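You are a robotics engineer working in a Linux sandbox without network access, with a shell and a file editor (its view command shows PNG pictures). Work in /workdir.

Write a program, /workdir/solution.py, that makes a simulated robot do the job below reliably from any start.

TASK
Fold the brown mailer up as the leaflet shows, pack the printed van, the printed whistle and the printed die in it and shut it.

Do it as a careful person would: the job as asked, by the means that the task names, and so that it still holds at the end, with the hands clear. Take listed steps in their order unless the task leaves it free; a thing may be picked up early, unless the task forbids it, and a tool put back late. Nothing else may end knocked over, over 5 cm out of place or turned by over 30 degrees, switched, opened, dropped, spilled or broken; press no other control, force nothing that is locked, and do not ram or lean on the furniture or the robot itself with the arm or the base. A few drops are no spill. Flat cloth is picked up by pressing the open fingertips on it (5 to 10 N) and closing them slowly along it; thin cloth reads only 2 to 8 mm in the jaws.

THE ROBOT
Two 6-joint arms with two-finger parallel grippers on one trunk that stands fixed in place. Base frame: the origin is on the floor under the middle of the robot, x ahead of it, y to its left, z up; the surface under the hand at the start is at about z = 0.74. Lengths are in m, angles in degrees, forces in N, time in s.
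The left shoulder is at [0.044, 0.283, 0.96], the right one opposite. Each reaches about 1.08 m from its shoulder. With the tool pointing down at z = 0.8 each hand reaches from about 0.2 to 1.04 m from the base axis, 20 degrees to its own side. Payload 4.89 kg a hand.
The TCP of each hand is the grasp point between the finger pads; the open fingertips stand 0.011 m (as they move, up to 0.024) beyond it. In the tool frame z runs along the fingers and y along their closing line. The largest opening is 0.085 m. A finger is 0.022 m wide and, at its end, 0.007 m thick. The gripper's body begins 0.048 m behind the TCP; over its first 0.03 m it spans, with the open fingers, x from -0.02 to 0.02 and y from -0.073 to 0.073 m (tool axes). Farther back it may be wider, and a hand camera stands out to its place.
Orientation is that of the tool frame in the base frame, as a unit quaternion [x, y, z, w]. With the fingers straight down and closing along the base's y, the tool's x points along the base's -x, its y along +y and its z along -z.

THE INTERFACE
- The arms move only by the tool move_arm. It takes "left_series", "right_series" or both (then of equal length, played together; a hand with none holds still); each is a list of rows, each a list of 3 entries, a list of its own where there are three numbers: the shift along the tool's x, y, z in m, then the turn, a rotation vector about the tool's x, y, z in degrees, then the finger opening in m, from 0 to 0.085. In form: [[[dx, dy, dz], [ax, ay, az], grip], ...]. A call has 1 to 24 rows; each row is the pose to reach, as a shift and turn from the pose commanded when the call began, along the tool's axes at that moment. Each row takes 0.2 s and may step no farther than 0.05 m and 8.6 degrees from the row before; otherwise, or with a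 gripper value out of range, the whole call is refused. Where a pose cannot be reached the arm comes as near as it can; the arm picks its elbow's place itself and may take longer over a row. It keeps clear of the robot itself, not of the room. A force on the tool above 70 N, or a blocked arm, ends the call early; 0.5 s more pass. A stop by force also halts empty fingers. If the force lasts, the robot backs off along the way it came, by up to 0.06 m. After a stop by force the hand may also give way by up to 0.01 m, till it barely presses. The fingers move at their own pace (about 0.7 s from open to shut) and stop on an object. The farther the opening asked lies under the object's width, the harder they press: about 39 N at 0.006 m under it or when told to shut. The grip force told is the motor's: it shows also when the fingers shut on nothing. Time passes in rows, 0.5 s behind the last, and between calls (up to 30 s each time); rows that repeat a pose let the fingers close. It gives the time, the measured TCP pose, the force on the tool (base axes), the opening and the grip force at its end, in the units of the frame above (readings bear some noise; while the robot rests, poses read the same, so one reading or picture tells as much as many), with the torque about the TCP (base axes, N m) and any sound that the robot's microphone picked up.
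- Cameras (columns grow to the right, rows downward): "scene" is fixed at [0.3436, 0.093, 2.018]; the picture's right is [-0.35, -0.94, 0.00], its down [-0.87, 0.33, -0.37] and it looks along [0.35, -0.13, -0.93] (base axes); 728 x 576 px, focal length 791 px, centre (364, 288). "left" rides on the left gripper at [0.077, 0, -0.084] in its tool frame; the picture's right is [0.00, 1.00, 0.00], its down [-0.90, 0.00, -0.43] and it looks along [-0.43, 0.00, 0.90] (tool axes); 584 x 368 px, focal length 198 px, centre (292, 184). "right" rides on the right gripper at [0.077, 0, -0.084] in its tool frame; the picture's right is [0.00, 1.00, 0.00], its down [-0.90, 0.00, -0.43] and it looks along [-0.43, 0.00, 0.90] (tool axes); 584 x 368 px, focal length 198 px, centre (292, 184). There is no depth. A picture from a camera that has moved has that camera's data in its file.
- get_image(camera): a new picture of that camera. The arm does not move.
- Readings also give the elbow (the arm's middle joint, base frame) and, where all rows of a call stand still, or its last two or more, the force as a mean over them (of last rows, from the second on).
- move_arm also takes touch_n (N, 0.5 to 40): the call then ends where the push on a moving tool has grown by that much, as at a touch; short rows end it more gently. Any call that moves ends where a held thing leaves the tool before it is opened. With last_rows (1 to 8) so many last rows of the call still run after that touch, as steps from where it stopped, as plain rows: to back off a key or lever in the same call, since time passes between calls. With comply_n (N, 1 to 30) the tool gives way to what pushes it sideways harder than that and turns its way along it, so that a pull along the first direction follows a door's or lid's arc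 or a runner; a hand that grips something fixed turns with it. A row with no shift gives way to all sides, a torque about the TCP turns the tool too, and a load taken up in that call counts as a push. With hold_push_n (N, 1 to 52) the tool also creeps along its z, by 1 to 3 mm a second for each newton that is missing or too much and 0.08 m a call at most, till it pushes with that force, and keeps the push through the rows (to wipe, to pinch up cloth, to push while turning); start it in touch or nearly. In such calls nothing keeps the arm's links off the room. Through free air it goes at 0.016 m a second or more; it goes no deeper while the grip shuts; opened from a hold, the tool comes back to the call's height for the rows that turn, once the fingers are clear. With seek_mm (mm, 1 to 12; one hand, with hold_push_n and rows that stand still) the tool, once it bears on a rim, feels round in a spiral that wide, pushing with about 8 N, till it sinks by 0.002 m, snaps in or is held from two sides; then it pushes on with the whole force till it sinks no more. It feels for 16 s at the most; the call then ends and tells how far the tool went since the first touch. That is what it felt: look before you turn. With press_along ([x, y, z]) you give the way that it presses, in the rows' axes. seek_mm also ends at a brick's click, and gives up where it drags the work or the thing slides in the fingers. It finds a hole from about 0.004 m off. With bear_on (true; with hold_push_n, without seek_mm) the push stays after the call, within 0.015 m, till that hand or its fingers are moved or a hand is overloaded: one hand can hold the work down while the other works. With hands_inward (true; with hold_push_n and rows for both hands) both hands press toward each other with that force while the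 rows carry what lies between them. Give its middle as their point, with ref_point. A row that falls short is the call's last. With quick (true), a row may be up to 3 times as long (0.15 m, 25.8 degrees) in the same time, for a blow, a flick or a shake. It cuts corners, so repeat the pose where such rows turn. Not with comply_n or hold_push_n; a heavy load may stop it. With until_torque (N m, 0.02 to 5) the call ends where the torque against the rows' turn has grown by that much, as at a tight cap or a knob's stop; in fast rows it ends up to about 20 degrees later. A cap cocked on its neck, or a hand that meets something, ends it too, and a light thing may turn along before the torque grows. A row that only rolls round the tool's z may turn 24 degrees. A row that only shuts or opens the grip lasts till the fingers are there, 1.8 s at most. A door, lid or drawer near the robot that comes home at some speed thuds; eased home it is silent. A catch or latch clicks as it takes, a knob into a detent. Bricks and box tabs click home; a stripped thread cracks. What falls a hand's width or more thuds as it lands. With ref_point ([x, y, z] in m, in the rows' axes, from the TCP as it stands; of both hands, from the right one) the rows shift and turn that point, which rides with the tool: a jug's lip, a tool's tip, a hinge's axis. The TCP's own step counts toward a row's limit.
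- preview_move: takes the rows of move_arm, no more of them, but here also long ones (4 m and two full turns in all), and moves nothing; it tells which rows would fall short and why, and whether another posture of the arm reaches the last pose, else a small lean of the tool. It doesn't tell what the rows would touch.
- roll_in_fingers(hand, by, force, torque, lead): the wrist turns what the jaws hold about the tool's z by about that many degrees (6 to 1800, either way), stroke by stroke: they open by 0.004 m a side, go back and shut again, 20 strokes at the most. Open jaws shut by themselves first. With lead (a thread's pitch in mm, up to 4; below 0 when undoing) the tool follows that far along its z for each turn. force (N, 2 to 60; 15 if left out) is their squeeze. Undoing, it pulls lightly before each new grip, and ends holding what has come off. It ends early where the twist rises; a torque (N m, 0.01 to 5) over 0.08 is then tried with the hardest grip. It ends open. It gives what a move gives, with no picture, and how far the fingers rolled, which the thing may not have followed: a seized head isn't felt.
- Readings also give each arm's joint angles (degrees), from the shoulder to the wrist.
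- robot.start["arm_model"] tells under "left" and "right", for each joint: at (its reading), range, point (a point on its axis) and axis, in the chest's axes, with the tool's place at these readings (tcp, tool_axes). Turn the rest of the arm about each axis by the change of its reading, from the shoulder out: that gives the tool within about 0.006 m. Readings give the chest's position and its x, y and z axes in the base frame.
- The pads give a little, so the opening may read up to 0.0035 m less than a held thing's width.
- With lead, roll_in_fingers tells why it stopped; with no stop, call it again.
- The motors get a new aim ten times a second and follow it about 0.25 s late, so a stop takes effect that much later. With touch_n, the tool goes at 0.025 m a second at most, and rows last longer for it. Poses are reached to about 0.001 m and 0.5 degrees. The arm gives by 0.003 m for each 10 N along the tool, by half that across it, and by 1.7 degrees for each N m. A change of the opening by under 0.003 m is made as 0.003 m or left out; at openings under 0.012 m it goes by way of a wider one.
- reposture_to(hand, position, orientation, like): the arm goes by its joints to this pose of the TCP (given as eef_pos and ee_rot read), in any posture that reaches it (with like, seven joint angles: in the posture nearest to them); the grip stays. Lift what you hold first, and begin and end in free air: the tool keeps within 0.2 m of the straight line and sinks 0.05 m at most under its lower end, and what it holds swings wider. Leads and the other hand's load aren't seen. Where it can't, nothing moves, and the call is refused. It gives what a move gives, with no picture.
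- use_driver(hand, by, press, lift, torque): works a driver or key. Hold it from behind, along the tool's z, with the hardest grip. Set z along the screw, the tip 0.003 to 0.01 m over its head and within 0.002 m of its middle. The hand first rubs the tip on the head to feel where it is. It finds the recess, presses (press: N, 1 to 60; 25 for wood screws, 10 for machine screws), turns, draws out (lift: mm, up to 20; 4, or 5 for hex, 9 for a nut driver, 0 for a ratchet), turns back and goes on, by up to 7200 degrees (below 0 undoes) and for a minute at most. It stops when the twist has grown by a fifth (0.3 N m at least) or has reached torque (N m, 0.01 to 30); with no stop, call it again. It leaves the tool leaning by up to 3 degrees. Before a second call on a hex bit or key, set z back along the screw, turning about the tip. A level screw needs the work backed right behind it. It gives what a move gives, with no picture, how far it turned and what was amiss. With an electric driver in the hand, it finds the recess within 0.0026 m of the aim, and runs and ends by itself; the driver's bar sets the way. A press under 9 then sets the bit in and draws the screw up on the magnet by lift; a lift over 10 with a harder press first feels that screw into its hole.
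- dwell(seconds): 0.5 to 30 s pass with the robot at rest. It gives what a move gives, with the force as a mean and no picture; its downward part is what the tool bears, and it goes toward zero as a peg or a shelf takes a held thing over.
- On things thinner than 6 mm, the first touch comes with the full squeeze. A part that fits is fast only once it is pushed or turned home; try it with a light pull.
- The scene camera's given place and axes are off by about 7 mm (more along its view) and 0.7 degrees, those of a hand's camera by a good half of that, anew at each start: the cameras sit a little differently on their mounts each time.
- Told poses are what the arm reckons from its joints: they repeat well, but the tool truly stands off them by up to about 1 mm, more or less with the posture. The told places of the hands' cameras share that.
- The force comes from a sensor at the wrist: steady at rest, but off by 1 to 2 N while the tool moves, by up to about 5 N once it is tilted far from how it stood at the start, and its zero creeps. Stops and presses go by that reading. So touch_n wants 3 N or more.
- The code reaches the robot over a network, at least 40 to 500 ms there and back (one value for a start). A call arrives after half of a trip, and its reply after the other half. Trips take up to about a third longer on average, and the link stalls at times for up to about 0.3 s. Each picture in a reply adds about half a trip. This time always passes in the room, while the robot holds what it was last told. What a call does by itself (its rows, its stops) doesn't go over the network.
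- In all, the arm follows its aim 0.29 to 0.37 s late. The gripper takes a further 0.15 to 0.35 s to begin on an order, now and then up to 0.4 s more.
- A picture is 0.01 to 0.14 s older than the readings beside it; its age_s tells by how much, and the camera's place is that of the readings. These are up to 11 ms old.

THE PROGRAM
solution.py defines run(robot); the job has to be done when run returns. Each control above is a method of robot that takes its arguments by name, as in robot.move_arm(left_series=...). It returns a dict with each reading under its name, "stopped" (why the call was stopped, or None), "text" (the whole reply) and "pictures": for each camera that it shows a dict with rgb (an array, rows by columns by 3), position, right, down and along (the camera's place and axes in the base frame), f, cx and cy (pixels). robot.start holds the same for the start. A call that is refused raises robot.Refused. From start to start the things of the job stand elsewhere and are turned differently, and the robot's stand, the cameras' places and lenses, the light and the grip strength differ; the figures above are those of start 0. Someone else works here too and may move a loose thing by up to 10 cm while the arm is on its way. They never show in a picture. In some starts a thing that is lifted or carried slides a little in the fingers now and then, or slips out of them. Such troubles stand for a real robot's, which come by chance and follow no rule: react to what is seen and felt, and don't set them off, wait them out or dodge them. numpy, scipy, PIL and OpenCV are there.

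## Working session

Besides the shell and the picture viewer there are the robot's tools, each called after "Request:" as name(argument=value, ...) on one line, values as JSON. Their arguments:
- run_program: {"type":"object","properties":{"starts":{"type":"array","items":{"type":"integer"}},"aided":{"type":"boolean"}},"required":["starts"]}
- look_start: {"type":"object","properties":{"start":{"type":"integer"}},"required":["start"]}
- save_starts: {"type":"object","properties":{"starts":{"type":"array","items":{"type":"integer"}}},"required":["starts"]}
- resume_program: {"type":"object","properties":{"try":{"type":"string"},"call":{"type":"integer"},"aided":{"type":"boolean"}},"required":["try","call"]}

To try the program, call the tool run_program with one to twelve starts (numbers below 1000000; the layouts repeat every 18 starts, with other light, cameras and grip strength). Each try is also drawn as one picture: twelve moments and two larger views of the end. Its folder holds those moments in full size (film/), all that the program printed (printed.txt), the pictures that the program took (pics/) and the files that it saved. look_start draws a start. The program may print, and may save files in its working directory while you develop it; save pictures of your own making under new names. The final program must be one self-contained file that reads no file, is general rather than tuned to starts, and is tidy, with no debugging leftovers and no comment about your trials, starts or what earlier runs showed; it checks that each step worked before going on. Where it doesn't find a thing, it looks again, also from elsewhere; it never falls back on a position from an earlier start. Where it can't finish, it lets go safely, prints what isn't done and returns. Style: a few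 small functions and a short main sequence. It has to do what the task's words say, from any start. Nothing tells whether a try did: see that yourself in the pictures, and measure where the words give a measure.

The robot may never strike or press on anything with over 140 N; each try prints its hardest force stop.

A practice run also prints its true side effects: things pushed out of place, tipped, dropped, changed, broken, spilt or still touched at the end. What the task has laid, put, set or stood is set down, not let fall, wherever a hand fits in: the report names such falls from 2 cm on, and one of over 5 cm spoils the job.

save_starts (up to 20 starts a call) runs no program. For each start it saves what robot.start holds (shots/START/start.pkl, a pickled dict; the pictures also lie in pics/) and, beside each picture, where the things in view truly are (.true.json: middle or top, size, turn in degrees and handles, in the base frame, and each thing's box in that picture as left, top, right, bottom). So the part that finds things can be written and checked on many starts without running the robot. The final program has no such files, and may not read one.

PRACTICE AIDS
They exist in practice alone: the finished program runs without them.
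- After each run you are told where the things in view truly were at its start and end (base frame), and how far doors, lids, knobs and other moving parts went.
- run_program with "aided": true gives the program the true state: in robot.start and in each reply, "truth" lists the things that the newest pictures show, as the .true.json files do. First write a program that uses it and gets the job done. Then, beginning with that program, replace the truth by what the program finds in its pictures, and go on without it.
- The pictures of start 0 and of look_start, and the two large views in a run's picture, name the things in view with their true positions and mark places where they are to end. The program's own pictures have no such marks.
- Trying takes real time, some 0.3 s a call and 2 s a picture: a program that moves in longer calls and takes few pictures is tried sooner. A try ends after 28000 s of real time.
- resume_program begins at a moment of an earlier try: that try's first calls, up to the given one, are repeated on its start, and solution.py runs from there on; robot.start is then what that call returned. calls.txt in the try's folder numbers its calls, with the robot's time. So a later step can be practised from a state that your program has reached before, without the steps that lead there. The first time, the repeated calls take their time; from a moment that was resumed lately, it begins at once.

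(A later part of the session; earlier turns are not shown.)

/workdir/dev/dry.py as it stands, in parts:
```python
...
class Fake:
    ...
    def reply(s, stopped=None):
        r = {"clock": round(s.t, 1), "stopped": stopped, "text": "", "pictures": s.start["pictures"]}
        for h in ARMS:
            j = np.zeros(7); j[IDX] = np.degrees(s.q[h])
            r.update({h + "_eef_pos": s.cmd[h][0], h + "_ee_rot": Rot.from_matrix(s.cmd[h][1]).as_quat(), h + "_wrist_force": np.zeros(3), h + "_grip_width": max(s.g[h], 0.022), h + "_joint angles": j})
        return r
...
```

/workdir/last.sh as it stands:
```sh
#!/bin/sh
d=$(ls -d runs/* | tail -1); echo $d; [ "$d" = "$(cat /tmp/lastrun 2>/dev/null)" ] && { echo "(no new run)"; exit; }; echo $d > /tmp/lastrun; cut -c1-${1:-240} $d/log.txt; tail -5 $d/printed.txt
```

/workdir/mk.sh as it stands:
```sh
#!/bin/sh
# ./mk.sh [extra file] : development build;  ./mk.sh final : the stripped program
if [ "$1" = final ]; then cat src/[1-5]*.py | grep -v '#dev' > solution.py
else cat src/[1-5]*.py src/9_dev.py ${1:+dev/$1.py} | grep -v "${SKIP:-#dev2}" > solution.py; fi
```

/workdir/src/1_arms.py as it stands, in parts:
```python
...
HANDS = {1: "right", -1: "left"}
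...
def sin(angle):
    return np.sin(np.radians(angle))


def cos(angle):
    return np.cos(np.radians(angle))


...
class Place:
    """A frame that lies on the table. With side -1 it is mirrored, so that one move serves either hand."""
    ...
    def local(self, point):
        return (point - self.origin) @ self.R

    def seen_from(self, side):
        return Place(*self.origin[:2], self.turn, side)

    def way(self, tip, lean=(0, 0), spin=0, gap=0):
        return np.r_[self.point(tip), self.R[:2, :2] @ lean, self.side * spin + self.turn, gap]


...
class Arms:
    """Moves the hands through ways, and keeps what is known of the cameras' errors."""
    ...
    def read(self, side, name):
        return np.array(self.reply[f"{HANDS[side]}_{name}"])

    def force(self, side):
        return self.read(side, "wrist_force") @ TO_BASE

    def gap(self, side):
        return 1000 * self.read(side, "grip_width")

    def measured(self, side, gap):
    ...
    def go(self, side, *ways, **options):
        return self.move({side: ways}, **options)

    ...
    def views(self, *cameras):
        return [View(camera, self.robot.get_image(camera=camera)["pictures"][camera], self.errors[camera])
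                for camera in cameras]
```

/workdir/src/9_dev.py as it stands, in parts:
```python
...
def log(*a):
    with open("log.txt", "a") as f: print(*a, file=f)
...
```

```bash
cd /workdir && cat src/4_folding.py src/5_main.py src/9_dev.py dev/f3.py
```

```text
# ---------------------------------------------------------------- folding

def pushing(point, normal, lean, spin):
    """Where the shut fingertips stand when their foremost edge is on the face through the point."""
    R = tool_axes(lean, spin)
    return point + normal * (1.5 + 11 * abs(normal @ R[:, 0]) + 4.5 * abs(normal @ R[:, 1]))


def wall_way(box, end, x, angle, lean, spin=0):
    """The shut fingers behind the front (end -1) or back (end 1) wall, which stands at the angle."""
    along, normal = end * Y * cos(angle) + Z * sin(angle), end * Y * sin(angle) - Z * cos(angle)
    fingers = tool_axes(lean, spin)[:, 2]
    overhang = max(0, 12 * (normal @ fingers) / max(0.3, abs(along @ fingers)))
    return box.way(pushing((x, end * 51.5, 1.5) + 45 * along, normal, lean, spin) + overhang * normal, lean, spin)


def feel_table(arms, side, spot):
    """Sets the fingertips just clear of the table."""
    spot = within_reach(side, shifted(spot, 40 * Z))
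    arms.go(side, spot, shifted(spot, -28 * Z))
    arms.touch(side, 20)
    arms.go(side, shifted(arms.aim[side], 3 * Z), shifted(arms.aim[side], 0.6 * Z), rest=2)


def press_edge(arms, side, outward, radius, force):
    """Presses the fingers' side on a flap's edge, so that it follows them up.

    Returns the way round the crease at that radius, by angle and by how much nearer to the crease and lower it runs.
    """
    start = arms.press(side, -outward, force, arms.force(side))
    return lambda angle, nearer=0, lower=0: shifted(
        start, ((radius - nearer) * cos(angle) - radius) * outward + ((radius - nearer) * sin(angle) - lower) * Z)


def let_go(arms, side, *ways):
    arms.go(side, shifted(arms.aim[side], 8 * Z), shifted(arms.aim[side], 22 * Z), *ways)


def raise_lid(arms, box):
    """Lifts the lid by the tuck flap's edge, takes it again from lower down and slides down its back."""
    feel_table(arms, 1, box.way((30, 276, 0), spin=170))
    level = arms.aim[1][2] - 11 * sin(-arms.aim[1][4])
    arc = press_edge(arms, 1, box.R @ Y, 151, 8)
    arms.go(1, *[arc(a, a / 40) for a in (1, 2, 4, 7, *range(10, 35, 3))], rest=1)
    show(arms, 1, "raised", "scene")  #dev
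    arms.go(1, arc(28), arc(21, -3), arc(12, -8), arc(3, -8), arc(3, -2), rest=1)
    arms.go(1, *[arc(a, 1, 16) for a in range(10, 91, 4)], box.way((30, 70, 125), spin=170), box.way((30, 45, 105), spin=170))
    show(arms, 1, "up", "scene")  #dev
    arms.go(1, *[box.way((30, y, z), spin=170) for y, z in ((90, 45), (126, 15), (126, level))], step=12, rest=2)
    show(arms, 1, "root", "scene")  #dev


def fold_back_wall(arms, box):
    def behind(angle, lean, spin):
        return wall_way(box, 1, 30, angle, lean, spin)

    arms.move({-1: [box.way((-100, -60, 110), (-20, -40)), *[box.way((15, -28, z), (-20, -52)) for z in (60, 20)]],
               1: [box.way((60, 200, 80), spin=90)]})
    arms.hold(-1, 22)
    show(arms, -1, "hold")  #dev
    raise_lid(arms, box)
    arc = press_edge(arms, 1, box.R @ Y, 59, 10)
    arms.go(1, *[arc(a, min(a / 25, 2), max(0, a - 45) / 3) for a in (2, 4, 7, *range(10, 91, 4))], rest=1)
    show(arms, 1, "90", "scene")  #dev
    arms.go(1, *[behind(a, (np.interp(a, [90, 120], [0, 10]), 0), 170) for a in np.linspace(100, 168, 16)], rest=2)
    show(arms, 1, "top", "scene")  #dev
    arms.go(1, *[behind(a, (10, np.interp(a, [70, 110, 150], [30, 20, 0])), 165) for a in np.linspace(168, 70, 18)],
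            box.way((100, 140, 60), (25, 20), 150), box.way((220, 100, 150), (10, 0), 120))
    let_go(arms, -1, box.way((-60, -60, 120), (-20, -10)))


def fold_front_wall(arms, box):
    def behind(angle):
        return wall_way(box, -1, 25, angle, (20, np.interp(angle, [90, 160], [-45, -30])))

    expect(front=None, **{"front ear": None})  #dev
    arms.move({-1: [box.way(tip, (-26, -8)) for tip in ((-60, 0, 120), (0, 20, 70), (0, 20, 15))],
               1: [box.way((30, -150, z), (20, -45)) for z in (60, -20)]})
    arms.hold(-1, 20)
    show(arms, -1, "hold")  #dev
    arms.go(1, *map(behind, np.linspace(-15, 170, 36)), rest=2)
    show(arms, 1, "top", "scene")  #dev
    arms.go(1, *map(behind, np.linspace(170, 65, 18)), box.way((100, -120, 100), (10, -20)))
    let_go(arms, -1, box.way((0, 0, 70), (-26, -8)), box.way((-100, -20, 130), (-10, -10)))


def hold_floor(arms, box, force=18):
    """The hand across from box.side stands on the mailer's floor."""
    arms.go(-box.side, *[box.way((-20, -3, z), (-14, -1), -60) for z in (130, 15)])
    arms.hold(-box.side, force)
    show(arms, -box.side, "hold")  #dev


def leave_floor(arms, box):
    let_go(arms, -box.side, box.way((-20, -3, 100), (-14, -1), -60), box.way((-150, -60, 170), (-10, -10)))


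def ear_way(box, end, angle):
    """The shut fingers low behind an ear that stands at the angle to its wall."""
    along, normal = np.array([cos(angle), -end * sin(angle), 0]), np.array([sin(angle), end * cos(angle), 0])
    poses = {1: [(40, 15, 90), (40, 10, 90), (35, 0, 90), (25, -12, 70), (20, -25, 30), (12, -28, 0)],
             -1: [(10, -20, 0), (15, -20, 0), (22, -15, 0), (25, -5, 0), (20, 5, 0), (10, 12, 0)]}[end]
    *lean, spin = (np.interp(angle, [-60, 0, 45, 90, 130, 175], values) for values in zip(*poses))
    point = (80, end * 53, 15) + along * np.interp(angle, [20, 60], [39, 34])
    return box.way(pushing(point, normal, lean, spin), lean, spin)


def fold_ears(arms, box):
    side = box.side
    hold_floor(arms, box, 15)
    arms.go(side, box.way((190, -40, 120), (20, -10)))
    for end in (1, -1):
        first, spin = ear_way(box, end, -60), 45 + 45 * end
        arms.go(side, box.way((170, end * 70, 70), (30, 0), spin), shifted(first, box.R @ (35, end * 10, 30)), first)
        expect(**{("front ear", "back ear")[end > 0]: None}, side=side)  #dev
        arms.go(side, *[ear_way(box, end, a) for a in np.linspace(-50, 172, 24)], rest=2)
        show(arms, side, "top", "scene")  #dev
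        arms.go(side, *[ear_way(box, end, a) for a in np.linspace(172, 60, 12)], box.way((140, end * 20, 50), (30, 0), spin))
        expect(**{("front ear", "back ear")[end > 0]: 88}, side=side)  #dev
    arms.go(side, box.way((170, -60, 150), (10, -10)))
    leave_floor(arms, box)


def square_walls(arms, box):
    """Folding the ears pushes the walls outward; this stands them up again."""
    hold_floor(arms, box)
    angles = (50, 60, 70, 80, 90, 90, 90, 70, 50)
    back = [box.way((190, 120, 110), (20, 15)), box.way((60, 125, 50), (15, 28))]
    front = box.way((150, -100, 110), (15, -10))
    arms.go(box.side, *back, *[wall_way(box, 1, 45, a, (15, 28)) for a in angles], *back[::-1])
    arms.go(box.side, front, *[wall_way(box, -1, 45, a, (15, -20)) for a in angles], front)
    leave_floor(arms, box)


def raise_side_flap(arms, box):
    """Lifts the side flap by its edge, then pushes it up from behind till the outer wall stands."""
    def behind(angle):
        radius = np.interp(angle, [10, 35, 100], [119, 110, 104])
        tip = 92.3 + radius * cos(angle), -10, max(6, radius * sin(angle) - 14)
        return box.way(tip, (np.interp(angle, [10, 60], [15, 25]), 0), 90)

    side = box.side
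    expect(outer=None, top=None, inner=None, side=side)  #dev
    feel_table(arms, side, box.way((220, -22, 0), spin=90))
    arc = press_edge(arms, side, box.R @ X, 60, 8)
    arms.go(side, *[arc(a, a / 30) for a in (2, 5, *range(10, 51, 5))], rest=1)
    show(arms, side, "raised", "scene")  #dev
    arms.go(side, arc(40), arc(30, -4), arc(20, -10), box.way((220, -10, 12), (15, 0), 90))
    arms.go(side, *map(behind, range(10, 111, 5)), rest=1)
    arms.go(side, *map(behind, range(100, 49, -10)), box.way((185, -10, 75), (25, 0), 90))
    show(arms, side, "back", "scene")  #dev


def roll_side_wall(arms, box):
    """Pinches the inner wall down over the ears, then presses the wall's top till its tab is home."""
    def astride(x, z, lean, gap):
        return box.way((x - gap / 2 * cos(lean), 0, z + gap / 2 * sin(lean)), (lean, 0), 0, gap)

    side = box.side
    arms.go(side, box.way((185, 0, 70), (30, 0)), astride(195, 25, 40, 70), astride(160, 22, 50, 68))
    arms.go(side, astride(85, 22, 50, 68), step=15, rest=2)
    arms.go(side, *[astride(85, 22, lean, gap) for lean, gap in ((45, 56), (35, 45), (25, 34), (12, 22))], rest=2)
    arms.go(side, astride(85, 23, 0, 14), box.way((80, 0, 23)), rest=5)
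    show(arms, side, "pinched", "scene")  #dev
    arms.go(side, box.way((80, 0, 23), gap=20), box.way((80, 0, 72), gap=20), box.way((79.5, 0, 72)), rest=3)
    expect(outer=90, top=90, inner=90, side=side)  #dev
    arms.touch(side, 20)
    show(arms, side, "top")  #dev
    arms.shift(side, -10 * Z, step=3, rest=3)
    show(arms, side, "pressed", "scene")  #dev
    arms.go(side, box.way((80, 0, 80)), box.way((170, -60, 150), (10, -10)))


def fold_side(arms, box):
    hold_floor(arms, box)
    raise_side_flap(arms, box)
    roll_side_wall(arms, box)
    leave_floor(arms, box)


# ---------------------------------------------------------------- the lid

def wing_way(box, angle):
    """The shut fingers behind a wing that stands at the angle to the upright lid."""
    along, normal = np.array([cos(angle), -sin(angle), 0]), np.array([sin(angle), cos(angle), 0])
    leans = [(45, 10), (45, 8), (48, 0), (48, -15), (40, -30), (28, -40)]
    lean = [np.interp(angle, [-30, 0, 45, 90, 130, 180], values) for values in zip(*leans)]
    return box.way(pushing((72, 54, 118) + 36 * along, normal, lean, 0), lean)


def fold_wing(arms, box):
    """One hand holds the lid from above while the other folds the wing."""
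    def over_lid(y, z, gap):
        return box.way((0, y, z), spin=-90, gap=gap)

    side, first = box.side, wing_way(box, -30)
    expect(lid=None, tuck=None)  #dev
    arms.go(-side, box.way((-100, 0, 235), spin=-45, gap=60), over_lid(66, 235, 60), over_lid(66, 190, 60),
            over_lid(54, 190, 40), over_lid(54, 146, 30), step=25)
    arms.go(-side, over_lid(54, 146, 0), rest=4)
    show(arms, -side, "pinched")  #dev
    expect(lid=0, wing=None, side=side)  #dev
    arms.go(side, box.way((170, 40, 130), (35, 0)), shifted(first, box.R @ (40, 5, 0)), first)
    arms.go(side, *[wing_way(box, a) for a in np.linspace(-20, 177, 21)], rest=2)
    show(arms, side, "top", "scene")  #dev
    arms.go(side, *[wing_way(box, a) for a in np.linspace(177, 65, 12)], box.way((170, -40, 150), (20, -10)))
    arms.go(-side, over_lid(54, 146, 30), over_lid(54, 235, 30), box.way((-170, -30, 235), (-10, -10)))


def lid_corner(lid):
    """Where the tuck flap joins the lid, when that is folded by the angle."""
    return np.array([0, 51.5 - 99.6 * sin(lid), 59.5 + 99.6 * cos(lid)])


def tuck_point(lid, tuck, distance):
    return lid_corner(lid) + distance * np.array([0, -sin(lid + tuck), cos(lid + tuck)])


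def hold_wall(arms, box):
    """The left hand stands on the left wall."""
    arms.go(-1, *[box.way((-81, 5, z), (-32, 0)) for z in (130, 75)])
    arms.hold(-1, 20)
    show(arms, -1, "hold")  #dev


def fold_tuck(arms, box):
    def on_tuck(lid, tuck, distance=12, gap=0):
        return box.way(tuck_point(lid, tuck, distance), (0, -lid - tuck), 90, gap)

    hold_wall(arms, box)
    expect(lid=None, tuck=None, wing=None)  #dev
    arms.go(1, box.way((100, 0, 235), spin=45, gap=50), box.way((0, 54, 235), spin=90, gap=50), on_tuck(0, 0, 30, 50),
            on_tuck(0, 0, gap=20), step=25)
    arms.go(1, on_tuck(0, 0), rest=4)
    show(arms, 1, "pinched")  #dev
    arms.go(1, *[on_tuck(-0.3 * a, a) for a in range(10, 121, 10)], rest=2)
    arms.go(1, *[on_tuck(5 - 0.3 * a, a) for a in range(110, 59, -10)], on_tuck(-13, 60, gap=30), on_tuck(-13, 60, 75, 30),
            box.way((170, -30, 235), (10, -10), 30))
    let_go(arms, -1)


def shut_lid(arms, box):
    """Brings the lid down, bending the tuck flap in between two fingertips, and presses it home."""
    def behind_lid(lid):
        return box.way(lid_corner(lid) + (0, -20, 4), (0, 25), 90, 50)

    def over_corner(lid, tuck, on_tuck=28):
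        a = lid_corner(lid) + 28 * np.array([0, sin(lid), -cos(lid)]) + 1.5 * np.array([0, cos(lid), sin(lid)])
        b = tuck_point(lid, tuck, on_tuck) + 1.5 * np.array([0, cos(lid + tuck), sin(lid + tuck)])
        return box.way((a + b) / 2, (0, np.degrees(np.arctan2(a[2] - b[2], a[1] - b[1])) * -1), 90, np.linalg.norm(a - b))

    hold_wall(arms, box)
    expect(lid=None, tuck=None, wing=None)  #dev
    arms.go(1, box.way((120, -20, 240), (0, -10), 60, 50), box.way((0, 20, 240), (0, -20), 90, 50),
            box.way((0, 85, 200), (0, 15), 90, 50), *map(behind_lid, (-28, -15, 0, 15)), over_corner(35, 68), rest=2)
    arms.go(1, over_corner(45, 80), over_corner(50, 100), over_corner(53, 116), step=15, rest=3)
    show(arms, 1, "53", "scene")  #dev
    arms.go(1, over_corner(60, 116), over_corner(66, 115), over_corner(72, 112, 24), step=15, rest=2)
    show(arms, 1, "72", "scene")  #dev
    arms.go(1, box.way((0, -20, 120), (0, -10), 90, 45), box.way((0, -30, 120), spin=90), rest=3)
    arms.go(1, box.way((0, -34, 75), spin=90), step=10)
    arms.go(1, box.way((0, -36, 58), spin=90), step=4, rest=3)
    show(arms, 1, "home", "scene")  #dev
    arms.go(1, box.way((0, -36, 110), spin=90), box.way((150, -60, 170), (10, -10)))
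    let_go(arms, -1)


# ---------------------------------------------------------------- the job

def each_side(name, angle):
    return {(name, side): angle for side in HANDS}


def side_wall(side):
    return {("outer", side): 90, ("top", side): 90, ("inner", side): 90, "front": 88, "back": 88}


# Each step of the leaflet: its name, what does it, on which side, and the angles at which it leaves the creases.
FOLDING = [
    ("raising the back wall", fold_back_wall, 1, {"back": 84, "lid": -4, "tuck": 0, **each_side("back ear", -30)}),
    ("raising the front wall", fold_front_wall, 1, {"front": 82, **each_side("front ear", -30)}),
    ("folding the right ears", fold_ears, 1, {("back ear", 1): 88, ("front ear", 1): 88, "front": 74, "back": 74}),
    ("folding the left ears", fold_ears, -1, {("back ear", -1): 88, ("front ear", -1): 88, "front": 74, "back": 74}),
    ("squaring the walls", square_walls, 1, {"front": 82, "back": 83}),
    ("rolling the right wall over", fold_side, 1, side_wall(1)),
    ("rolling the left wall over", fold_side, -1, side_wall(-1)),
]
SHUTTING = [
    ("folding the right wing", fold_wing, 1, {("wing", 1): 91, "lid": 0}),
    ("folding the left wing", fold_wing, -1, {("wing", -1): 91, "lid": 0}),
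    ("folding the tuck flap", fold_tuck, 1, {"tuck": 59, "lid": -7}),
    ("shutting the lid", shut_lid, 1, {"tuck": 89, "lid": 90}),
]


def work_through(arms, box, folds, steps):
    for name, step, side, result in steps:
        log("==", name); expect(box=box, folds=folds)  #dev
        step(arms, box.seen_from(side))
        folds = {**folds, **result}
        expect(box=box, folds=folds)  #dev
        views = step_back(arms, box)
        box, seen, match = fit_mailer(views, box, folds, list(folds))
        report(arms, name, box, seen, match, views)  #dev
    return box, folds


def pack(arms, box, name):
    found = look_for(arms, name, box)
    put(arms, name, found, lambda side, offset: route_into(arms, box, name, side, offset))


def run(robot):
    arms = Arms(robot)
    try:
        box = bring_to_edge(arms)
        box, folds = work_through(arms, box, {}, FOLDING)
        for name in ITEMS:
            pack(arms, box, name)
        box, folds = work_through(arms, box, folds, SHUTTING)
    except Failed as trouble:
        log("FAILED", arms.n, trouble); arms.views("scene", "left", "right")  #dev
        print("Not done:", trouble)

np.set_printoptions(suppress=True, linewidth=220)
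def log(*a):
    with open("log.txt", "a") as f: print(*a, file=f)
def text(arms):
    with open("texts.txt", "a") as f: print(arms.n, arms.reply["text"], file=f)
    if "heard" in arms.reply["text"]: log("   ", arms.n, [l for l in arms.reply["text"].split("\n") if "heard" in l])
def note(arms, r):
    for t in r.get("truth", []) or []: arms.T[t["name"].replace("brown mailer ", "")] = dict(t, n=arms.n)
def _views(self, *cameras):
    out = []
    for c in cameras:
        r = self.robot.get_image(camera=c); self.n += 1; note(self, r); out.append(View(c, r["pictures"][c], self.errors[c]))
    return out
Arms.views = _views
def truth(arms, name):
    m = arms.T.get("printed " + name); return m and f"true {-m['centre'][1] * 1000:.0f} {m['centre'][0] * 1000:.0f} {m['centre'][2] * 1000 - 740:.0f} {wrap(m['yaw'], 180):.0f} tilt {m['tilt']}"
def state(arms, n):
    m = arms.T.get("brown mailer")
    if not m: return ""
    return " ".join("".join(w[0] for w in k.split()) + f"={t['now']:.0f}" + ("" if t["n"] > n else "?") for k, t in sorted(arms.T.items()) if "now" in t and abs(t["now"]) > 0.5) + \
        f" | {-m['centre'][1] * 1000:.0f} {m['centre'][0] * 1000:.0f} {wrap(m['yaw'] + 90):.0f} tilt {m['tilt']}" + ("" if m["n"] > n else "?")
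def short(k): return k[0] if isinstance(k, str) else "rl"[k[1] < 0] + "".join(w[0] for w in k[0].split())
def report(arms, tag, box, folds, match, views=()):
    log(f"[{arms.n}] t={arms.reply['clock']} SEEN {box.origin[:2].round(1)} {box.turn:.1f} m={match:.2f}", " ".join(f"{short(k)}={v:.0f}" for k, v in folds.items()))
    if arms.T: log("     true", state(arms, arms.n - 3))
def show(arms, side, tag, *cams):
    m = arms.measured(side, arms.aim[side][6])
    log(f"[{arms.n}] {tag} {HANDS[side][0]} {np.round(m[:5])} e={np.round(m[:3] - arms.aim[side][:3], 1)} F={np.round(arms.force(side))} w={arms.gap(side):.1f}", (arms.reply["stopped"] or "")[:40])
    if cams and arms.T and PEEK:
        n = arms.n; arms.views(*cams); log("     ", state(arms, n))
PEEK = True
STATE = {}
def expect(box=None, folds=None, side=0, **k):
    if box: STATE.clear(); STATE.update(folds, box=box)
    for name, v in k.items():
        for key in ([name] if name in PANELS else [(name, s) for s in HANDS if side in (0, s)]): STATE[key] = v
def st(arms, side, tag):
    m = arms.measured(side, arms.aim[side][6]); F = arms.force(side); w = arms.gap(side); g = arms.read(side, "gripper_force"); n = arms.n; arms.views("scene", HANDS[-side]); k = HANDS[side]
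    log(tag, np.round(BOX.seen_from(side).local(m[:3]), 1), F.round(), f"w={w:.1f} g={g}", [f"{arms.T[q]['now']:.0f}" + "?" * (arms.T[q]["n"] <= n) for q in (k + " outer wall", k + " wall top", k + " inner wall", k + " back ear", k + " front ear", "back wall", "front wall") if q in arms.T])
BOX = Place(22, 699.8, 1.3)
def run(robot):
    arms = Arms(robot); side = 1; box = BOX
    def astride(x, z, lean, gap): return box.way((x - gap / 2 * cos(lean), 0, z + gap / 2 * sin(lean)), (lean, 0), 0, gap)
    st(arms, side, "begin")
    for lean, gap, z in ((45, 56, 22), (35, 45, 24), (25, 34, 27), (12, 22, 30)):
        arms.go(side, astride(85, z, lean, gap), rest=2)
    st(arms, side, "12")
    arms.go(side, astride(85, 32, 0, 14), rest=3); st(arms, side, "14")
    arms.go(side, box.way((80, 0, 32), gap=8), rest=4); st(arms, side, "8")
    for z in (28, 24, 20, 14):
        arms.go(side, box.way((80, 0, z), gap=8), rest=2); st(arms, side, z)
    arms.go(side, box.way((80, 0, 14), gap=20), rest=3); st(arms, side, "open")
    arms.go(side, box.way((80, 0, 72), gap=20), box.way((79.5, 0, 72)), rest=3); st(arms, side, "above")
    arms.touch(side, 20); st(arms, side, "touch")
    arms.shift(side, -10 * Z, step=3, rest=3); st(arms, side, "pressed")
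    arms.go(side, box.way((80, 0, 80))); st(arms, side, "free")
```

```bash
cd /workdir && cat src/2_vision.py
```

```text
# ---------------------------------------------------------------- the mailer's shape

def symmetric(half):
    return np.array(half + [(-x, y) for x, y in half[::-1]])


def pair(name, parent, x, outline):
    return {(name, side): ((parent, side) if parent in ("outer", "top") else parent, side * x * X, -side * Y,
                           np.array(outline) * (side, 1)) for side in HANDS}


# Each panel of the flat blank, from the middle of its floor with the lid toward +y:
# the panel that it hangs on, a point on that crease, the crease's axis, and its outline.
PANELS = {
    "floor": (None, 0 * X, X, symmetric([(83.3, -51.5), (83.3, 51.5)])),
    "front": ("floor", -51.5 * Y, -X, symmetric([(80, -108.5), (80, -51.5)])),
    "back": ("floor", 51.5 * Y, X, symmetric([(80, 51.5), (80, 109.5)])),
    "lid": ("back", 109.5 * Y, X, symmetric([(72, 109.5), (72, 209)])),
    "tuck": ("lid", 209 * Y, X, symmetric([(67, 209), (67, 245), (61.5, 255.5), (50, 260.5)])),
    **pair("front ear", "front", 80, [(80, -54.5), (127, -55.5), (127, -91), (101, -105), (80, -107)]),
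    **pair("back ear", "back", 80, [(80, 54.5), (127, 55.5), (127, 92), (101, 106), (80, 108)]),
    **pair("outer", "floor", 83.3, [(83.3, -53), (141.3, -53), (141.3, 53), (83.3, 53)]),
    **pair("top", "outer", 141.3, [(141.3, -51), (148.1, -51), (148.1, 51), (141.3, 51)]),
    **pair("inner", "top", 148.1, [(148.1, -49), (204.5, -46), (204.5, 46), (148.1, 49)]),
    **pair("wing", "lid", 72, [(72, 111.5), (85, 116), (100, 128), (120, 153), (120, 186), (72, 202)]),
}


def panel_corners(folds):
    """The corners of both faces of each panel, for the given angles of the creases."""
    frames, corners = {None: (np.eye(3), 1.5 * Z)}, []
    for name, (parent, point, axis, outline) in PANELS.items():
        (R0, t0), R = frames[parent], rot(axis * folds.get(name, 0))
        R, t = frames[name] = R0 @ R, t0 + R0 @ (point - R @ point)
        corners.append(np.array([(x, y, z) for z in (-1.5, 1.5) for x, y in outline]) @ R.T + t)
    return corners


# ---------------------------------------------------------------- seeing

CELL = 4
MAP = np.stack(np.broadcast_arrays(np.arange(-560, 640, CELL), np.arange(280, 1360, CELL)[:, None], 0), -1)
CAMERA_SPREAD = np.array([5, 5, 9, 0.6, 0.6, 0.6])
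# For each item: its strongest colour channel, by how much that leads, and its length, width and height.
ITEMS = {"van": (2, 0.15, (53, 23, 20)), "whistle": (0, 0.7, (59, 22, 17)), "die": (1, 0.12, (20, 20, 20))}


class View:
    """One picture. Its error is how the camera truly sits on its mount: a shift and a turn in the camera's axes."""

    def __init__(self, camera, picture, error):
        self.camera, self.error, self.f = camera, error, picture["f"]
        self.eye = 1000 * (np.array(picture["position"]) - TABLE) @ TO_BASE
        self.axes = TO_BASE.T @ np.column_stack([picture[axis] for axis in ("right", "down", "along")])
        self.centre = np.array([picture["cx"], picture["cy"]]) - 0.5
        self.logs = np.log(cv2.GaussianBlur(np.float32(picture["rgb"]), (0, 0), 0.7) + 8)
        self.brown = self.logs @ np.float32([2, -1, -1])

    def pixels(self, points):
        seen = ((points - self.eye) @ self.axes - self.error[:3]) @ rot(self.error[3:])
        return self.centre + self.f * seen[..., :2] / np.maximum(seen[..., 2:], 20)

    def points(self, pixels, height):
        eye = self.eye + self.axes @ self.error[:3]
        rays = np.c_[(pixels - self.centre) / self.f, np.ones(len(pixels))] @ (self.axes @ rot(self.error[3:])).T
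        return eye + rays * (height - eye[2]) / np.minimum(rays[:, 2:], -0.01)


def sample(image, pixels):
    return map_coordinates(image, [pixels[..., 1], pixels[..., 0]], order=1, cval=np.nan)


def cells(points):
    return np.int32(np.round((points - MAP[0, 0])[..., :2] / CELL))


def covered(panels):
    """The cells of the table's map that lie under the given panels."""
    mask = np.zeros(MAP.shape[:2], np.uint8)
    for corners in panels:
        cv2.fillConvexPoly(mask, cv2.convexHull(cells(corners)), 1)
    return mask


def table_edge(view):
    """How far ahead the table begins: where the dark floor gives way to it."""
    ahead = np.arange(450.0, 760)
    light = sample(view.logs[..., 1], view.pixels(np.stack(np.broadcast_arrays(MAP[0, 60:220, 0], ahead[:, None], 0), -1)))
    rise = np.clip(np.nan_to_num(light[6:] - light[:-6]), -1, 1).mean(1)
    if rise.max() < 0.1:
        raise Failed("the table's edge is not to be seen")
    return ahead[3 + np.convolve(rise, np.ones(5), "same").argmax()]


def search_mailer(view, folds, turns):
    """The rough place of the mailer: where its shape is brownest against a rim round it."""
    brown = sample(view.brown, view.pixels(MAP))
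    brown = np.float32(np.clip(np.nan_to_num(brown - np.nanmedian(brown[80:200, 80:250])), -0.1, 0.6))
    found, panels = [], panel_corners(folds)
    for turn in turns:
        trial = Place(*MAP[100, 140, :2], turn)
        shape = covered(view.points(view.pixels(trial.point(corners)), 0) for corners in panels)[20:181, 60:221]
        rim = cv2.dilate(shape, np.ones((11, 11))) - shape
        kernel = np.float32(shape / shape.sum() - rim / rim.sum())
        _, score, _, (column, row) = cv2.minMaxLoc(cv2.filter2D(brown, -1, kernel, borderType=cv2.BORDER_CONSTANT))
        found.append((score, *MAP[row, column, :2], turn))
    return Place(*max(found)[1:])


def silhouette(view, panels):
    """Spots along the outline that the panels show in a view: weights on the corners, pixels and outward normals."""
    cover, spots, first = np.zeros(view.brown.shape, np.float32), [], 0
    corners = np.vstack(panels)
    pixels = view.pixels(corners)
    for panel in panels:
        hull = first + cv2.convexHull(np.float32(pixels[first:first + len(panel)]), returnPoints=False)[:, 0]
        cv2.fillConvexPoly(cover, np.int32(pixels[hull] * 8), 1, shift=3)
        for a, b in zip(hull, np.roll(hull, -1)):
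            edge, count = pixels[b] - pixels[a], int(np.linalg.norm(corners[b] - corners[a]) / 6)
            for share in (np.arange(count) + 0.5) / max(count, 1):
                weights = np.zeros(len(corners))
                weights[[a, b]] = 1 - share, share
                spots.append((weights, np.array([edge[1], -edge[0]]) / (np.linalg.norm(edge) + 1e-9)))
        first += len(panel)
    weights, normals = map(np.array, zip(*spots))
    pixels = view.pixels(weights @ corners)
    free = (sample(cover, pixels + 3 * normals) == 0) & (sample(cover, pixels + 5 * normals) == 0)
    return weights[free], pixels[free], normals[free]


def card_edges(view, pixels, normals, search):
    """How far out along each normal the brown of the card ends; nan where no such edge shows."""
    steps = np.arange(-search - 2, search + 2.1, 0.5)
    profiles = sample(view.brown, pixels[:, None] + steps[:, None] * normals[:, None])
    drop = np.nan_to_num(sliding_window_view(profiles, 9, axis=1) @ np.array([1, 2, 2, 1, 0, -1, -2, -2, -1]) / 6)
    best = np.clip(drop.argmax(1), 1, drop.shape[1] - 2)
    before, peak, after = (drop[np.arange(len(drop)), best + k] for k in (-1, 0, 1))
    offset = steps[best + 4] + 0.25 * (after - before) / np.maximum(2 * peak - before - after, 1e-6)
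    return np.where((peak > 0.12) & (peak >= np.maximum(before, after)), offset, np.nan)


def fit_mailer(views, box, folds, loose=(), calibrate=False):
    """Fits the mailer's place, its loose creases and, if asked, the cameras' errors to the outlines in the views.

    Returns the place, the creases' angles and the share of the outline that was found where the fit has it.
    """
    errors = {view.camera: view.error for view in views} if calibrate else {}
    known = np.r_[box.origin[:2], box.turn, [folds[name] for name in loose]]
    prior = np.r_[known, np.zeros(6 * len(errors))]
    spread = np.concatenate([[100] * 3, [15] * len(loose)] + [CAMERA_SPREAD * (1 if c == "scene" else 0.6) for c in errors])

    def panels(x):
        for error, value in zip(errors.values(), x[len(known):].reshape(-1, 6)):
            error[:] = value
        return [Place(*x[:3]).point(corners) for corners in panel_corners({**folds, **dict(zip(loose, x[3:]))})]

    def misses(x):
        corners = np.vstack(panels(x))
        return np.concatenate([((view.pixels(weights @ corners) - pixels) * normals).sum(1) - found
                               for view, (weights, pixels, normals), found in zip(views, spots, edges)])

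    def costs(x):
        miss = np.nan_to_num(misses(x)) / (search / 4)
        return np.r_[search / 6 * np.sign(miss) * np.sqrt(np.log1p(miss ** 2)), (x - prior) / spread]

    x = np.concatenate([known, *errors.values()])
    for search in (14, 9, 6, 4, 3):
        spots = [silhouette(view, panels(x)) for view in views]
        edges = [card_edges(view, pixels, normals, search) for view, (_, pixels, normals) in zip(views, spots)]
        x = least_squares(costs, x, x_scale=np.minimum(spread, 3), max_nfev=8).x
    match = np.mean(np.abs(np.nan_to_num(misses(x), nan=9)) < 2)
    fit_mailer.last = spots, misses(x)  #dev
    return Place(x[0], x[1], wrap(x[2])), {**folds, **dict(zip(loose, x[3:]))}, match


def item_blobs(view, name):
    channel, lead, _ = ITEMS[name]
    mask = np.uint8(view.logs[..., channel] - np.delete(view.logs, channel, 2).max(2) > lead)
    mask = cv2.morphologyEx(mask, cv2.MORPH_CLOSE, np.ones((3, 3)))
    return [blob for blob in cv2.findContours(mask, cv2.RETR_EXTERNAL, cv2.CHAIN_APPROX_NONE)[0] if cv2.contourArea(blob) > 25]


def find_item(view, name):
    """The item's place, with y along its length, and the point to grip it by; None if the view does not show it."""
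    (length, width, height), found = ITEMS[name][2], []
    for blob in item_blobs(view, name):
        foot, top = (cv2.convexHull(np.float32(view.points(blob[:, 0], z)[:, :2])) for z in (3, height - 3))
        area, footprint = cv2.intersectConvexConvex(foot, top)
        if area > 100:
            (x, y), sides, turn = cv2.minAreaRect(footprint)
            miss = abs(max(sides) - length) + abs(min(sides) - width)
            if miss < 16 and -450 < x < 560 and 500 < y < 1150:
                turn = wrap(turn + 90 * (sides[0] > sides[1]), 180 if length > width else 90)
                found.append((miss, Place(x, y, turn), blob))
    if not found:
        return None
    _, place, blob = min(found, key=lambda entry: entry[0])
    find_item.last = _  #dev
    filled = cv2.drawContours(np.zeros(view.brown.shape, np.uint8), [blob], 0, 1, -1)
    bulk = cv2.moments(cv2.distanceTransform(filled, cv2.DIST_L2, 5) ** 3)
    thickest = view.points(np.array([[bulk["m10"], bulk["m01"]]]) / bulk["m00"], height / 2)[0]
    return place, place.point(place.local(thickest) * Y)
```

```bash
cd /workdir && cat src/3_handling.py; ls runs | tail -15; ls dev; cat runs/040*/log.txt
```

```text
# ---------------------------------------------------------------- looking

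STATION_X = 20


def step_back(arms, box):
    """Takes both hands to where their cameras see the mailer and they don't hide it from the scene camera."""
    arms.move({side: [box.seen_from(side).way((190, -90, 170), (10, -10))] for side in HANDS}, rest=1)
    return arms.views("scene", "left", "right")


def find_blank(arms, station):
    """The flat blank's place; the cameras are set right by its outline, seen from two sides."""
    for _ in range(3):
        views = step_back(arms, station)
        box = fit_mailer(views[:1], search_mailer(views[0], {}, range(-180, 180, 5)), {}, calibrate=True)[0]
        box, _, match = fit_mailer(views, box, {}, calibrate=True)
        report(arms, "blank", box, {}, match, views)  #dev
        if match > 0.6:
            return box, views
        station = Place(STATION_X, station.origin[1] - 60)
    raise Failed("the flat mailer was not found")


def calibrate(arms, box, views):
    arms.move({side: [box.seen_from(side).way((150, 100, 100), (0, 0), 150)] for side in HANDS}, rest=1)
    box, _, match = fit_mailer(views + arms.views("left", "right"), box, {}, calibrate=True)
    report(arms, "calibrated", box, {}, match); log("   errors", {k: v.round(2).tolist() for k, v in arms.errors.items()})  #dev
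    if match < 0.6:
        raise Failed("the cameras disagree about the mailer's place")
    return box


def look_for(arms, name, station):
    """The item's place and grip point, by the scene camera, or else by the hands' cameras from several places."""
    for shift in ((0, 0), (0, 200), (150, 200), (-150, 200)):
        for view in step_back(arms, Place(*(station.origin[:2] + shift))):
            found = find_item(view, name)
            if found:
                return found
    raise Failed(f"the {name} was not found")


# ---------------------------------------------------------------- the items

def grip_way(side, item, point, gap, height=0):
    """The fingers either side of the item, as near to the table as their lean allows."""
    return above_table(side, np.r_[point[:2], height + 2.5, -np.clip(point[0] / 4 - 90, 0, 20), -12, item.turn, gap])


def pick(arms, side, name, item, point):
    """Grips the item, looking again on the way down. Returns its middle as seen from the hand, or None."""
    arms.go(side, shifted(arms.aim[side], 70 * Z), grip_way(side, item, point, 52, 230))
    for height in (110, 45, 45, 45):
        arms.go(side, grip_way(side, item, point, 52, height), rest=1)
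        found = find_item(arms.views(HANDS[side])[0], name)
        log("   over", name, height, found and (found[0].origin.round(1), round(found[0].turn), round(find_item.last, 1)), truth(arms, name))  #dev
        if not found:
            return None
        moved, turn = np.linalg.norm(found[1] - point), item.turn
        item, point = found
        item = Place(*item.origin[:2], turn + wrap(item.turn - turn, 90 if name == "die" else 180))
        if height < 100 and moved < 8:
            break
    width = ITEMS[name][2][1]
    arms.go(side, grip_way(side, item, point, 52, 24))
    low = grip_way(side, item, point, 52)
    arms.go(side, low, touch_n=6)
    if arms.aim[side][2] > low[2] + 5:
        return None
    arms.go(side, grip_way(side, item, point, width + 10, arms.aim[side][2] - low[2]))
    arms.go(side, np.r_[arms.aim[side][:6], width - 10], rest=4)
    show(arms, side, "gripped")  #dev
    return item.local(item.origin + item.origin - point) if arms.gap(side) > width - 7 else None


def carry(arms, side, ways):
    """Carries what the hand holds through the ways and sets it down under the last. False if it was lost."""
    grip, width = arms.aim[side][6], arms.gap(side)
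    ways = [shifted(arms.aim[side], 42 * Z)] + [np.r_[way[:6], grip] for way in ways]
    if arms.go(side, *ways, carrying=True, rest=1) or arms.gap(side) < width - 4:
        show(arms, side, "lost")  #dev
        return False
    show(arms, side, "carried")  #dev
    arms.shift(side, -(arms.aim[side][2] + 2) * Z, touch_n=3, carrying=True)
    show(arms, side, "down")  #dev
    arms.go(side, np.r_[shifted(arms.aim[side], 0.5 * Z)[:6], width + 9], rest=3)
    return True


def put(arms, name, found, route):
    """Takes the item along route(side, offset), where the offset is from the grip to the item's middle."""
    side = 1 if found[1][0] > 0 else -1
    offset = pick(arms, side, name, *found)
    if offset is not None:
        carry(arms, side, route(side, offset))
    clear = shifted(arms.aim[side], (100 - arms.aim[side][2]) * np.array([*sin(arms.aim[side][3:5]), 1]))
    arms.go(side, clear, shifted(clear, 130 * Z))


def distance_to(mask):
    return CELL * cv2.distanceTransform(np.uint8(mask == 0), cv2.DIST_L2, 5)


def bare_table(view):
    """The cells of the map round which the view shows nothing but table."""
    light = sample(view.logs[..., 1], view.pixels(MAP))
    light = np.nan_to_num(light - np.nanmedian(light[90:180, 60:240]), nan=-9)
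    return distance_to((cv2.morphologyEx(light, cv2.MORPH_GRADIENT, np.ones((3, 3))) > 0.3) | (np.abs(light) > 0.7)) > 60


def free_spot(views, room, near, station):
    """The nearest bare spot, on the same side of the table, that is out of the blank's way."""
    x, y = MAP[..., 0], MAP[..., 1] - station.origin[1]
    handy = (-350 < x) & (x < 400) & (x * np.sign(near[0]) > 100) & (y > 20) & (y < 310)
    spots = MAP[handy & (room > 80) & np.any([bare_table(view) for view in views], axis=0)]
    if not len(spots):
        raise Failed("there is no free spot on the table")
    return spots[np.linalg.norm(spots - near, axis=1).argmin()]


def clear_way(arms, course, views):
    """Puts one item aside that lies in the blank's way. False if none does."""
    room = distance_to(covered(place.point(corners) for place in course[::3] for corners in panel_corners({})))
    for name in ITEMS:
        found = find_item(views[0], name) or look_for(arms, name, course[-1])
        if room[tuple(cells(found[0].origin)[::-1])] < 40 + ITEMS[name][2][0] / 3:
            spot = free_spot(views, room, found[1], course[-1])
            log("park", name, found[0].origin.round(), spot)  #dev
            put(arms, name, found, lambda side, _: [np.r_[spot[:2], height, arms.aim[side][3:]] for height in (50, 20)])
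            return True
    return False


PACKED = {"van": ((22, 16), -14), "whistle": ((-22, 14), -14), "die": ((8, -27), 0)}


def route_into(arms, box, name, side, offset):
    """Low over the table to the mailer's side, over its wall and down inside."""
    spot, lean = PACKED[name]
    grip = np.r_[spot, 0] - offset
    behind = np.clip(box.local(arms.aim[side][:3])[1], -15, 220)
    outside = [(side * 215, behind, 50), (side * 170, -15, 50), (side * 150, -15, 95), (grip[0], -10, 95)]
    inside = [(grip[0], grip[1] + (z - 24) * sin(lean), z) for z in (70, 24)]
    return [box.way(tip, (0, -12)) for tip in outside] + [box.way(tip, (0, lean)) for tip in inside]


# ---------------------------------------------------------------- bringing the blank to the table's edge

# Where the right hand may press on the blank, on an ear or an outer wall; the left hand presses opposite.
PRESS_SPOTS = np.array([(side * x, y, 0) for side in HANDS for x, y in ((120, 0), (102, 78), (102, -78))])


def course_to(box, station):
    """The places that the blank passes: to the middle of the table, round, and on to the station."""
    via = station.point(min(85, 1.4 * abs(box.turn)) * Y)[:2]
    stops = np.array([(*box.origin[:2], box.turn), (*via, box.turn), (*via, np.clip(box.turn, -60, 60)), (*station.origin[:2], 0)])
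    poses = [np.linspace(a, b, int(np.abs((b - a) / (3, 3, 1.3)).max()) + 2)[1:] for a, b in zip(stops, stops[1:])]
    return [box] + [Place(*pose) for pose in np.vstack(poses)]


def slide(arms, course):
    """Wipes the blank along the course with both hands, as far as they stay side by side and over the table."""
    def stretch(spot):
        spans = [place.R @ spot for place in course]
        return np.argmin([x > 0.5 * abs(y) and place.origin[1] - abs(y) > course[-1].origin[1] - 40
                          for place, (x, y, _) in zip(course, spans)] + [False])

    def ways(places, *heights):
        return {side: [above_table(side, place.way(side * spot + height * Z, spin=-(course[0].turn + course[-1].turn) / 2))
                       for place in places for height in heights] for side in HANDS}

    spot = max(PRESS_SPOTS, key=stretch)
    course = course[:stretch(spot)]
    arms.move(ways(course[:1], 110), rest=1)
    box, _, match = fit_mailer(arms.views("left", "right"), course[0], {})
    report(arms, "hover", box, {}, match)  #dev
    if match > 0.4 and np.linalg.norm(box.point(spot) - course[0].point(spot)) < 12:
        arms.move(ways(course[:1], 25))
        if not arms.move(ways(course[:1], 6), touch_n=8):
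            arms.move(ways(course[:1], 3, 0.5, -2, -2))
            show(arms, 1, "pressing"); show(arms, -1, "pressing")  #dev
            arms.move(ways(course, -2), rest=2)
            show(arms, 1, "slid"); show(arms, -1, "slid")  #dev
    arms.move({side: [shifted(arms.aim[side], height * Z) for height in (9, 100)] for side in HANDS})


def bring_to_edge(arms):
    """Lays the blank with its front wall over the table's edge, with the items out of its way."""
    station = Place(STATION_X, 645)
    for _ in range(10):
        box, views = find_blank(arms, station)
        station = Place(STATION_X, table_edge(views[0]) + 60)
        course = course_to(box, station)
        if clear_way(arms, course, views):
            continue
        if np.abs((box.origin - station.origin) / (12, 5, 1)).max() < 1 and abs(box.turn) < 2:
            return calibrate(arms, box, views)
        slide(arms, course)
    raise Failed("the mailer could not be brought to the table's edge")

026_start11
027_start11
028_start11
029_start11
030_start7
031_start7
032_start7
033_start7
034_start7
035_start7
036_start7
037_start7
038_start7
039_start7
040_start7
aid.py
core.py
dry.py
dry2.py
e1.py
e2.py
e3.py
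e4.py
e5.py
e6.py
e7.py
e8.py
e9.py
f1.py
f2.py
f3.py
kin.py
lib.py
model.py
mont.py
r1.py
r2.py
rect.py
steps.py
t1.py
t2.py
t3.py
t4.py
t5.py
tx.py
vision.py
vt.py
begin [63.8 -0.1 48. ] [0. 2. 3.] w=67.5 g=1.0 ['92', '26', '48', '105', '109', '81', '83']
12 [73.7  0.2 32.1] [-2.  1.  1.] w=22.4 g=0.9 ['90', '24', '128', '89', '89', '81', '83']
14 [77.2  0.1 30.2] [-1. -3. -1.] w=15.7 g=8.7 ['90', '39', '126', '90', '90', '81', '83']
8 [79.4  0.2 30.1] [-1. -3. -1.] w=11.2 g=14.8 ['90', '53', '123', '90', '90', '82', '83']
28 [80.2  0.4 29.5] [ 3. -5.  6.] w=9.6 g=6.3 ['90', '59', '120', '90', '90', '82', '83']
24 [80.4  1.3 27.2] [ 3. -1.  8.] w=9.1 g=6.4 ['90', '60', '119', '90', '90', '82', '83']
20 [80.3  1.6 23.9] [ 2. -0.  9.] w=9.1 g=6.1 ['90', '61', '119', '90', '90', '82', '83']
14 [80.4  2.  17.9] [ 2. -1.  8.] w=9.1 g=6.2 ['90', '60', '119', '90', '90', '82', '83']
open [79.3  0.7 12.6] [-2. -0. -0.] w=20.0 g=0.4 ['90', '54', '117', '90', '90', '82', '83']
above [78.9 -0.1 71. ] [-1. -1. -1.] w=0.0 g=28.0 ['51', '34', '75', '89', '89', '82', '83']
touch [79.1  0.8 62.2] [-1. -1.  1.] w=0.0 g=27.3 ['50', '36', '83', '89', '89', '82', '83']
pressed [77.9  1.  61.4] [-2. -5. 18.] w=0.0 g=24.1 ['51', '36', '84', '92', '89', '82', '83']
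free [80.4 -0.2 79.5] [-1. -0. -1.] w=0.0 g=27.4 ['50', '34', '73', '91', '88', '82', '83']
```

```bash
cd /workdir && cat > dev/f4.py <<'EOF'
def st(arms, side, tag, look=True):
    m = arms.measured(side, arms.aim[side][6]); F = arms.force(side); w = arms.gap(side); g = arms.read(side, "gripper_force"); n = arms.n; why = (arms.reply["stopped"] or "")[:30]; k = HANDS[side]
    if look: arms.views("scene", HANDS[-side])
    log(tag, np.round(BOX.seen_from(side).local(m[:3]), 1), F.round(), f"w={w:.1f} g={g}", [f"{arms.T[q]['now']:.0f}" + "?" * (arms.T[q]["n"] <= n) for q in (k + " outer wall", k + " wall top", k + " inner wall", k + " back ear", k + " front ear", "back wall", "front wall") if q in arms.T], why)
BOX = Place(22, 699.8, 1.3)
def run(robot):
    arms = Arms(robot); side = 1; box = BOX
    def astride(x, z, lean, gap): return box.way((x - gap / 2 * cos(lean), 0, z + gap / 2 * sin(lean)), (lean, 0), 0, gap)
    try:
        arms.go(side, *[astride(85, 22, lean, gap) for lean, gap in ((45, 56), (35, 45), (25, 34), (12, 22))], rest=2)
        arms.go(side, astride(85, 23, 0, 14), rest=2); st(arms, side, "14")
        arms.go(side, box.way((78.5, 30, 30), (0, -45), 0, 14), rest=2); st(arms, side, "leaned")
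        arms.views("right")
        arms.go(side, box.way((78.5, 30, 13), (0, -45), 0, 14), touch_n=10); st(arms, side, "touch")
        arms.go(side, np.r_[arms.aim[side][:6], 0], rest=4); st(arms, side, "shut")
        arms.go(side, np.r_[arms.aim[side][:6], 14], rest=4); st(arms, side, "open")
        arms.go(side, box.way((79.5, 0, 90), (0, -30), 0, 20), rest=2); st(arms, side, "free")
    except Failed as e:
        log("FAILED", e); st(arms, side, "failed")
EOF
./mk.sh f4
```

```text
(no output)
```

Request:
resume_program(try="039_start7", call=208, aided=true)

```text
start 7: the program ran to its end; ended at 458 s after 21 calls; force stops 0; side effects: mailer is still touched; picture: runs/041_start7/film.png
truly, at the start (base frame, m): brown mailer middle [0.868, 0.024, 0.741], turned 89.0 degrees; printed van middle [0.936, -0.245, 0.75], turned 165.0 degrees; brown mailer inside top [0.864, 0.024, 0.743], turned 89.0 degrees; printed whistle middle [0.971, -0.318, 0.748], turned 134.0 degrees; printed die middle [0.998, 0.239, 0.75], turned -23.0 degrees; brown mailer tuck flap middle [0.633, 0.029, 0.741], turned to -0.0 degrees (shut 90.0, open 0.0); brown mailer right lid wing middle [0.71, 0.121, 0.741], turned to 0.0 degrees (shut 90.0, open 0.0); brown mailer left lid wing middle [0.706, -0.065, 0.741], turned to 0.0 degrees (shut 90.0, open 0.0); brown mailer left inner wall middle [0.864, -0.152, 0.741], turned to -0.0 degrees (shut 90.0, open 0.0); brown mailer left back ear middle [0.786, -0.076, 0.741], turned to 0.0 degrees (shut 90.0, open 0.0); brown mailer lid middle [0.708, 0.028, 0.741], turned to -0.0 degrees (shut 90.0, open 0.0); brown mailer left wall top middle [0.864, -0.121, 0.741], turned to -0.0 degrees (shut 90.0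, open 0.0); brown mailer left outer wall middle [0.865, -0.088, 0.741], turned to -0.0 degrees (shut 90.0, open 0.0); brown mailer right back ear middle [0.791, 0.128, 0.741], turned to 0.0 degrees (shut 90.0, open 0.0); brown mailer back wall middle [0.787, 0.026, 0.741], turned to -0.0 degrees (shut 90.0, open 0.0); brown mailer left front ear middle [0.944, -0.08, 0.741], turned to -0.0 degrees (shut 90.0, open 0.0)
truly, at the end (base frame, m): brown mailer middle [0.713, -0.024, 0.741], turned -93.0 degrees; printed van middle [0.936, -0.245, 0.75], turned 165.0 degrees; brown mailer inside top [0.717, -0.024, 0.743], turned -93.0 degrees; printed whistle middle [0.971, -0.318, 0.748], turned 134.0 degrees; printed die middle [0.998, 0.239, 0.75], turned -23.0 degrees; brown mailer front wall middle [0.658, -0.021, 0.77], turned to 82.4 degrees (shut 90.0, open 0.0); brown mailer right inner wall middle [0.709, -0.119, 0.806], turned to 71.9 degrees (shut 90.0, open 0.0); brown mailer left front ear middle [0.684, 0.057, 0.772], turned to 91.3 degrees (shut 90.0, open 0.0); brown mailer left back ear middle [0.75, 0.056, 0.772], turned to 87.1 degrees (shut 90.0, open 0.0); brown mailer right wall top middle [0.708, -0.144, 0.79], turned to 30.3 degrees (shut 90.0, open 0.0); brown mailer back wall middle [0.769, -0.026, 0.77], turned to 80.5 degrees (shut 90.0, open 0.0); brown mailer right front ear middle [0.676, -0.102, 0.772], turned to 89.4 degrees (shut 90.0, open 0.0); brown mailer left outer wall middle [0.718, 0.089, 0.742], turned to 0.7 degrees (shut 90.0, open 0.0); brown mailer right outer wall middle [0.708, -0.125, 0.764], turned to 51.1 degrees (shut 90.0, open 0.0); brown mailer right lid wing middle [0.78, -0.12, 0.848], turned to 0.1 degrees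 (shut 90.0, open 0.0); brown mailer right back ear middle [0.743, -0.105, 0.772], turned to 89.1 degrees (shut 90.0, open 0.0)
truly, parts that move: brown mailer tuck flap turns from 90 (shut) to 0 (open) degrees: -0 at the start, -0 to -0 on the way, -0 at the end; brown mailer right lid wing turns from 90 (shut) to 0 (open) degrees: 0 at the start, 0 to 0.1 on the way, 0.1 at the end; brown mailer left lid wing turns from 90 (shut) to 0 (open) degrees: 0 at the start, 0 to 0 on the way, 0 at the end; brown mailer left inner wall turns from 90 (shut) to 0 (open) degrees: -0 at the start, -0 to -0 on the way, -0 at the end; brown mailer left back ear turns from 90 (shut) to 0 (open) degrees: 0 at the start, 0 to 87.2 on the way, 87.1 at the end; brown mailer lid turns from 90 (shut) to 0 (open) degrees: -0 at the start, -4.1 to -0 on the way, -2.8 at the end; brown mailer left wall top turns from 90 (shut) to 0 (open) degrees: -0 at the start, -0 to 0.3 on the way, 0.3 at the end; brown mailer left outer wall turns from 90 (shut) to 0 (open) degrees: -0 at the start, -0 to 0.7 on the way, 0.7 at the end
```

```bash
cd /workdir && ./last.sh; ls $(ls -d runs/* | tail -1)/pics
```

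```text
runs/041_start7
   resumed after stopped in row 4 (right hand): the held thing left the tool;
14 [77.4  0.6 22.6] [-2. -2. -1.] w=15.2 g=4.2 ['90', '46', '124', '90', '90', '82', '83'] 
leaned [78.2 29.7 32. ] [-2. -4.  4.] w=15.2 g=3.3 ['90', '48', '123', '90', '90', '82', '83'] 
touch [78.6 30.  25.6] [-3. -2. -1.] w=14.7 g=2.6 ['90', '50', '122', '90?', '90', '82', '83'] stopped in row 1 (right hand):
shut [78.4 30.1 25.1] [-2. -3. -1.] w=9.1 g=29.2 ['90', '58', '122', '90?', '90', '82', '83'] 
open [78.2 30.3 25.3] [-3. -2. -0.] w=14.4 g=1.2 ['90', '53', '119', '90?', '90', '82', '82'] 
free [78.8  0.6 89.6] [-2. -1. -1.] w=20.3 g=0.1 ['51', '30', '72', '89', '89', '80', '82'] 
256_scene.json
256_scene.png
257_left.json
257_left.png
259_scene.json
259_scene.png
260_left.json
260_left.png
261_right.json
261_right.png
263_scene.json
263_scene.png
264_left.json
264_left.png
266_scene.json
266_scene.png
267_left.json
267_left.png
269_scene.json
269_scene.png
270_left.json
270_left.png
272_scene.json
272_scene.png
273_left.json
273_left.png
```

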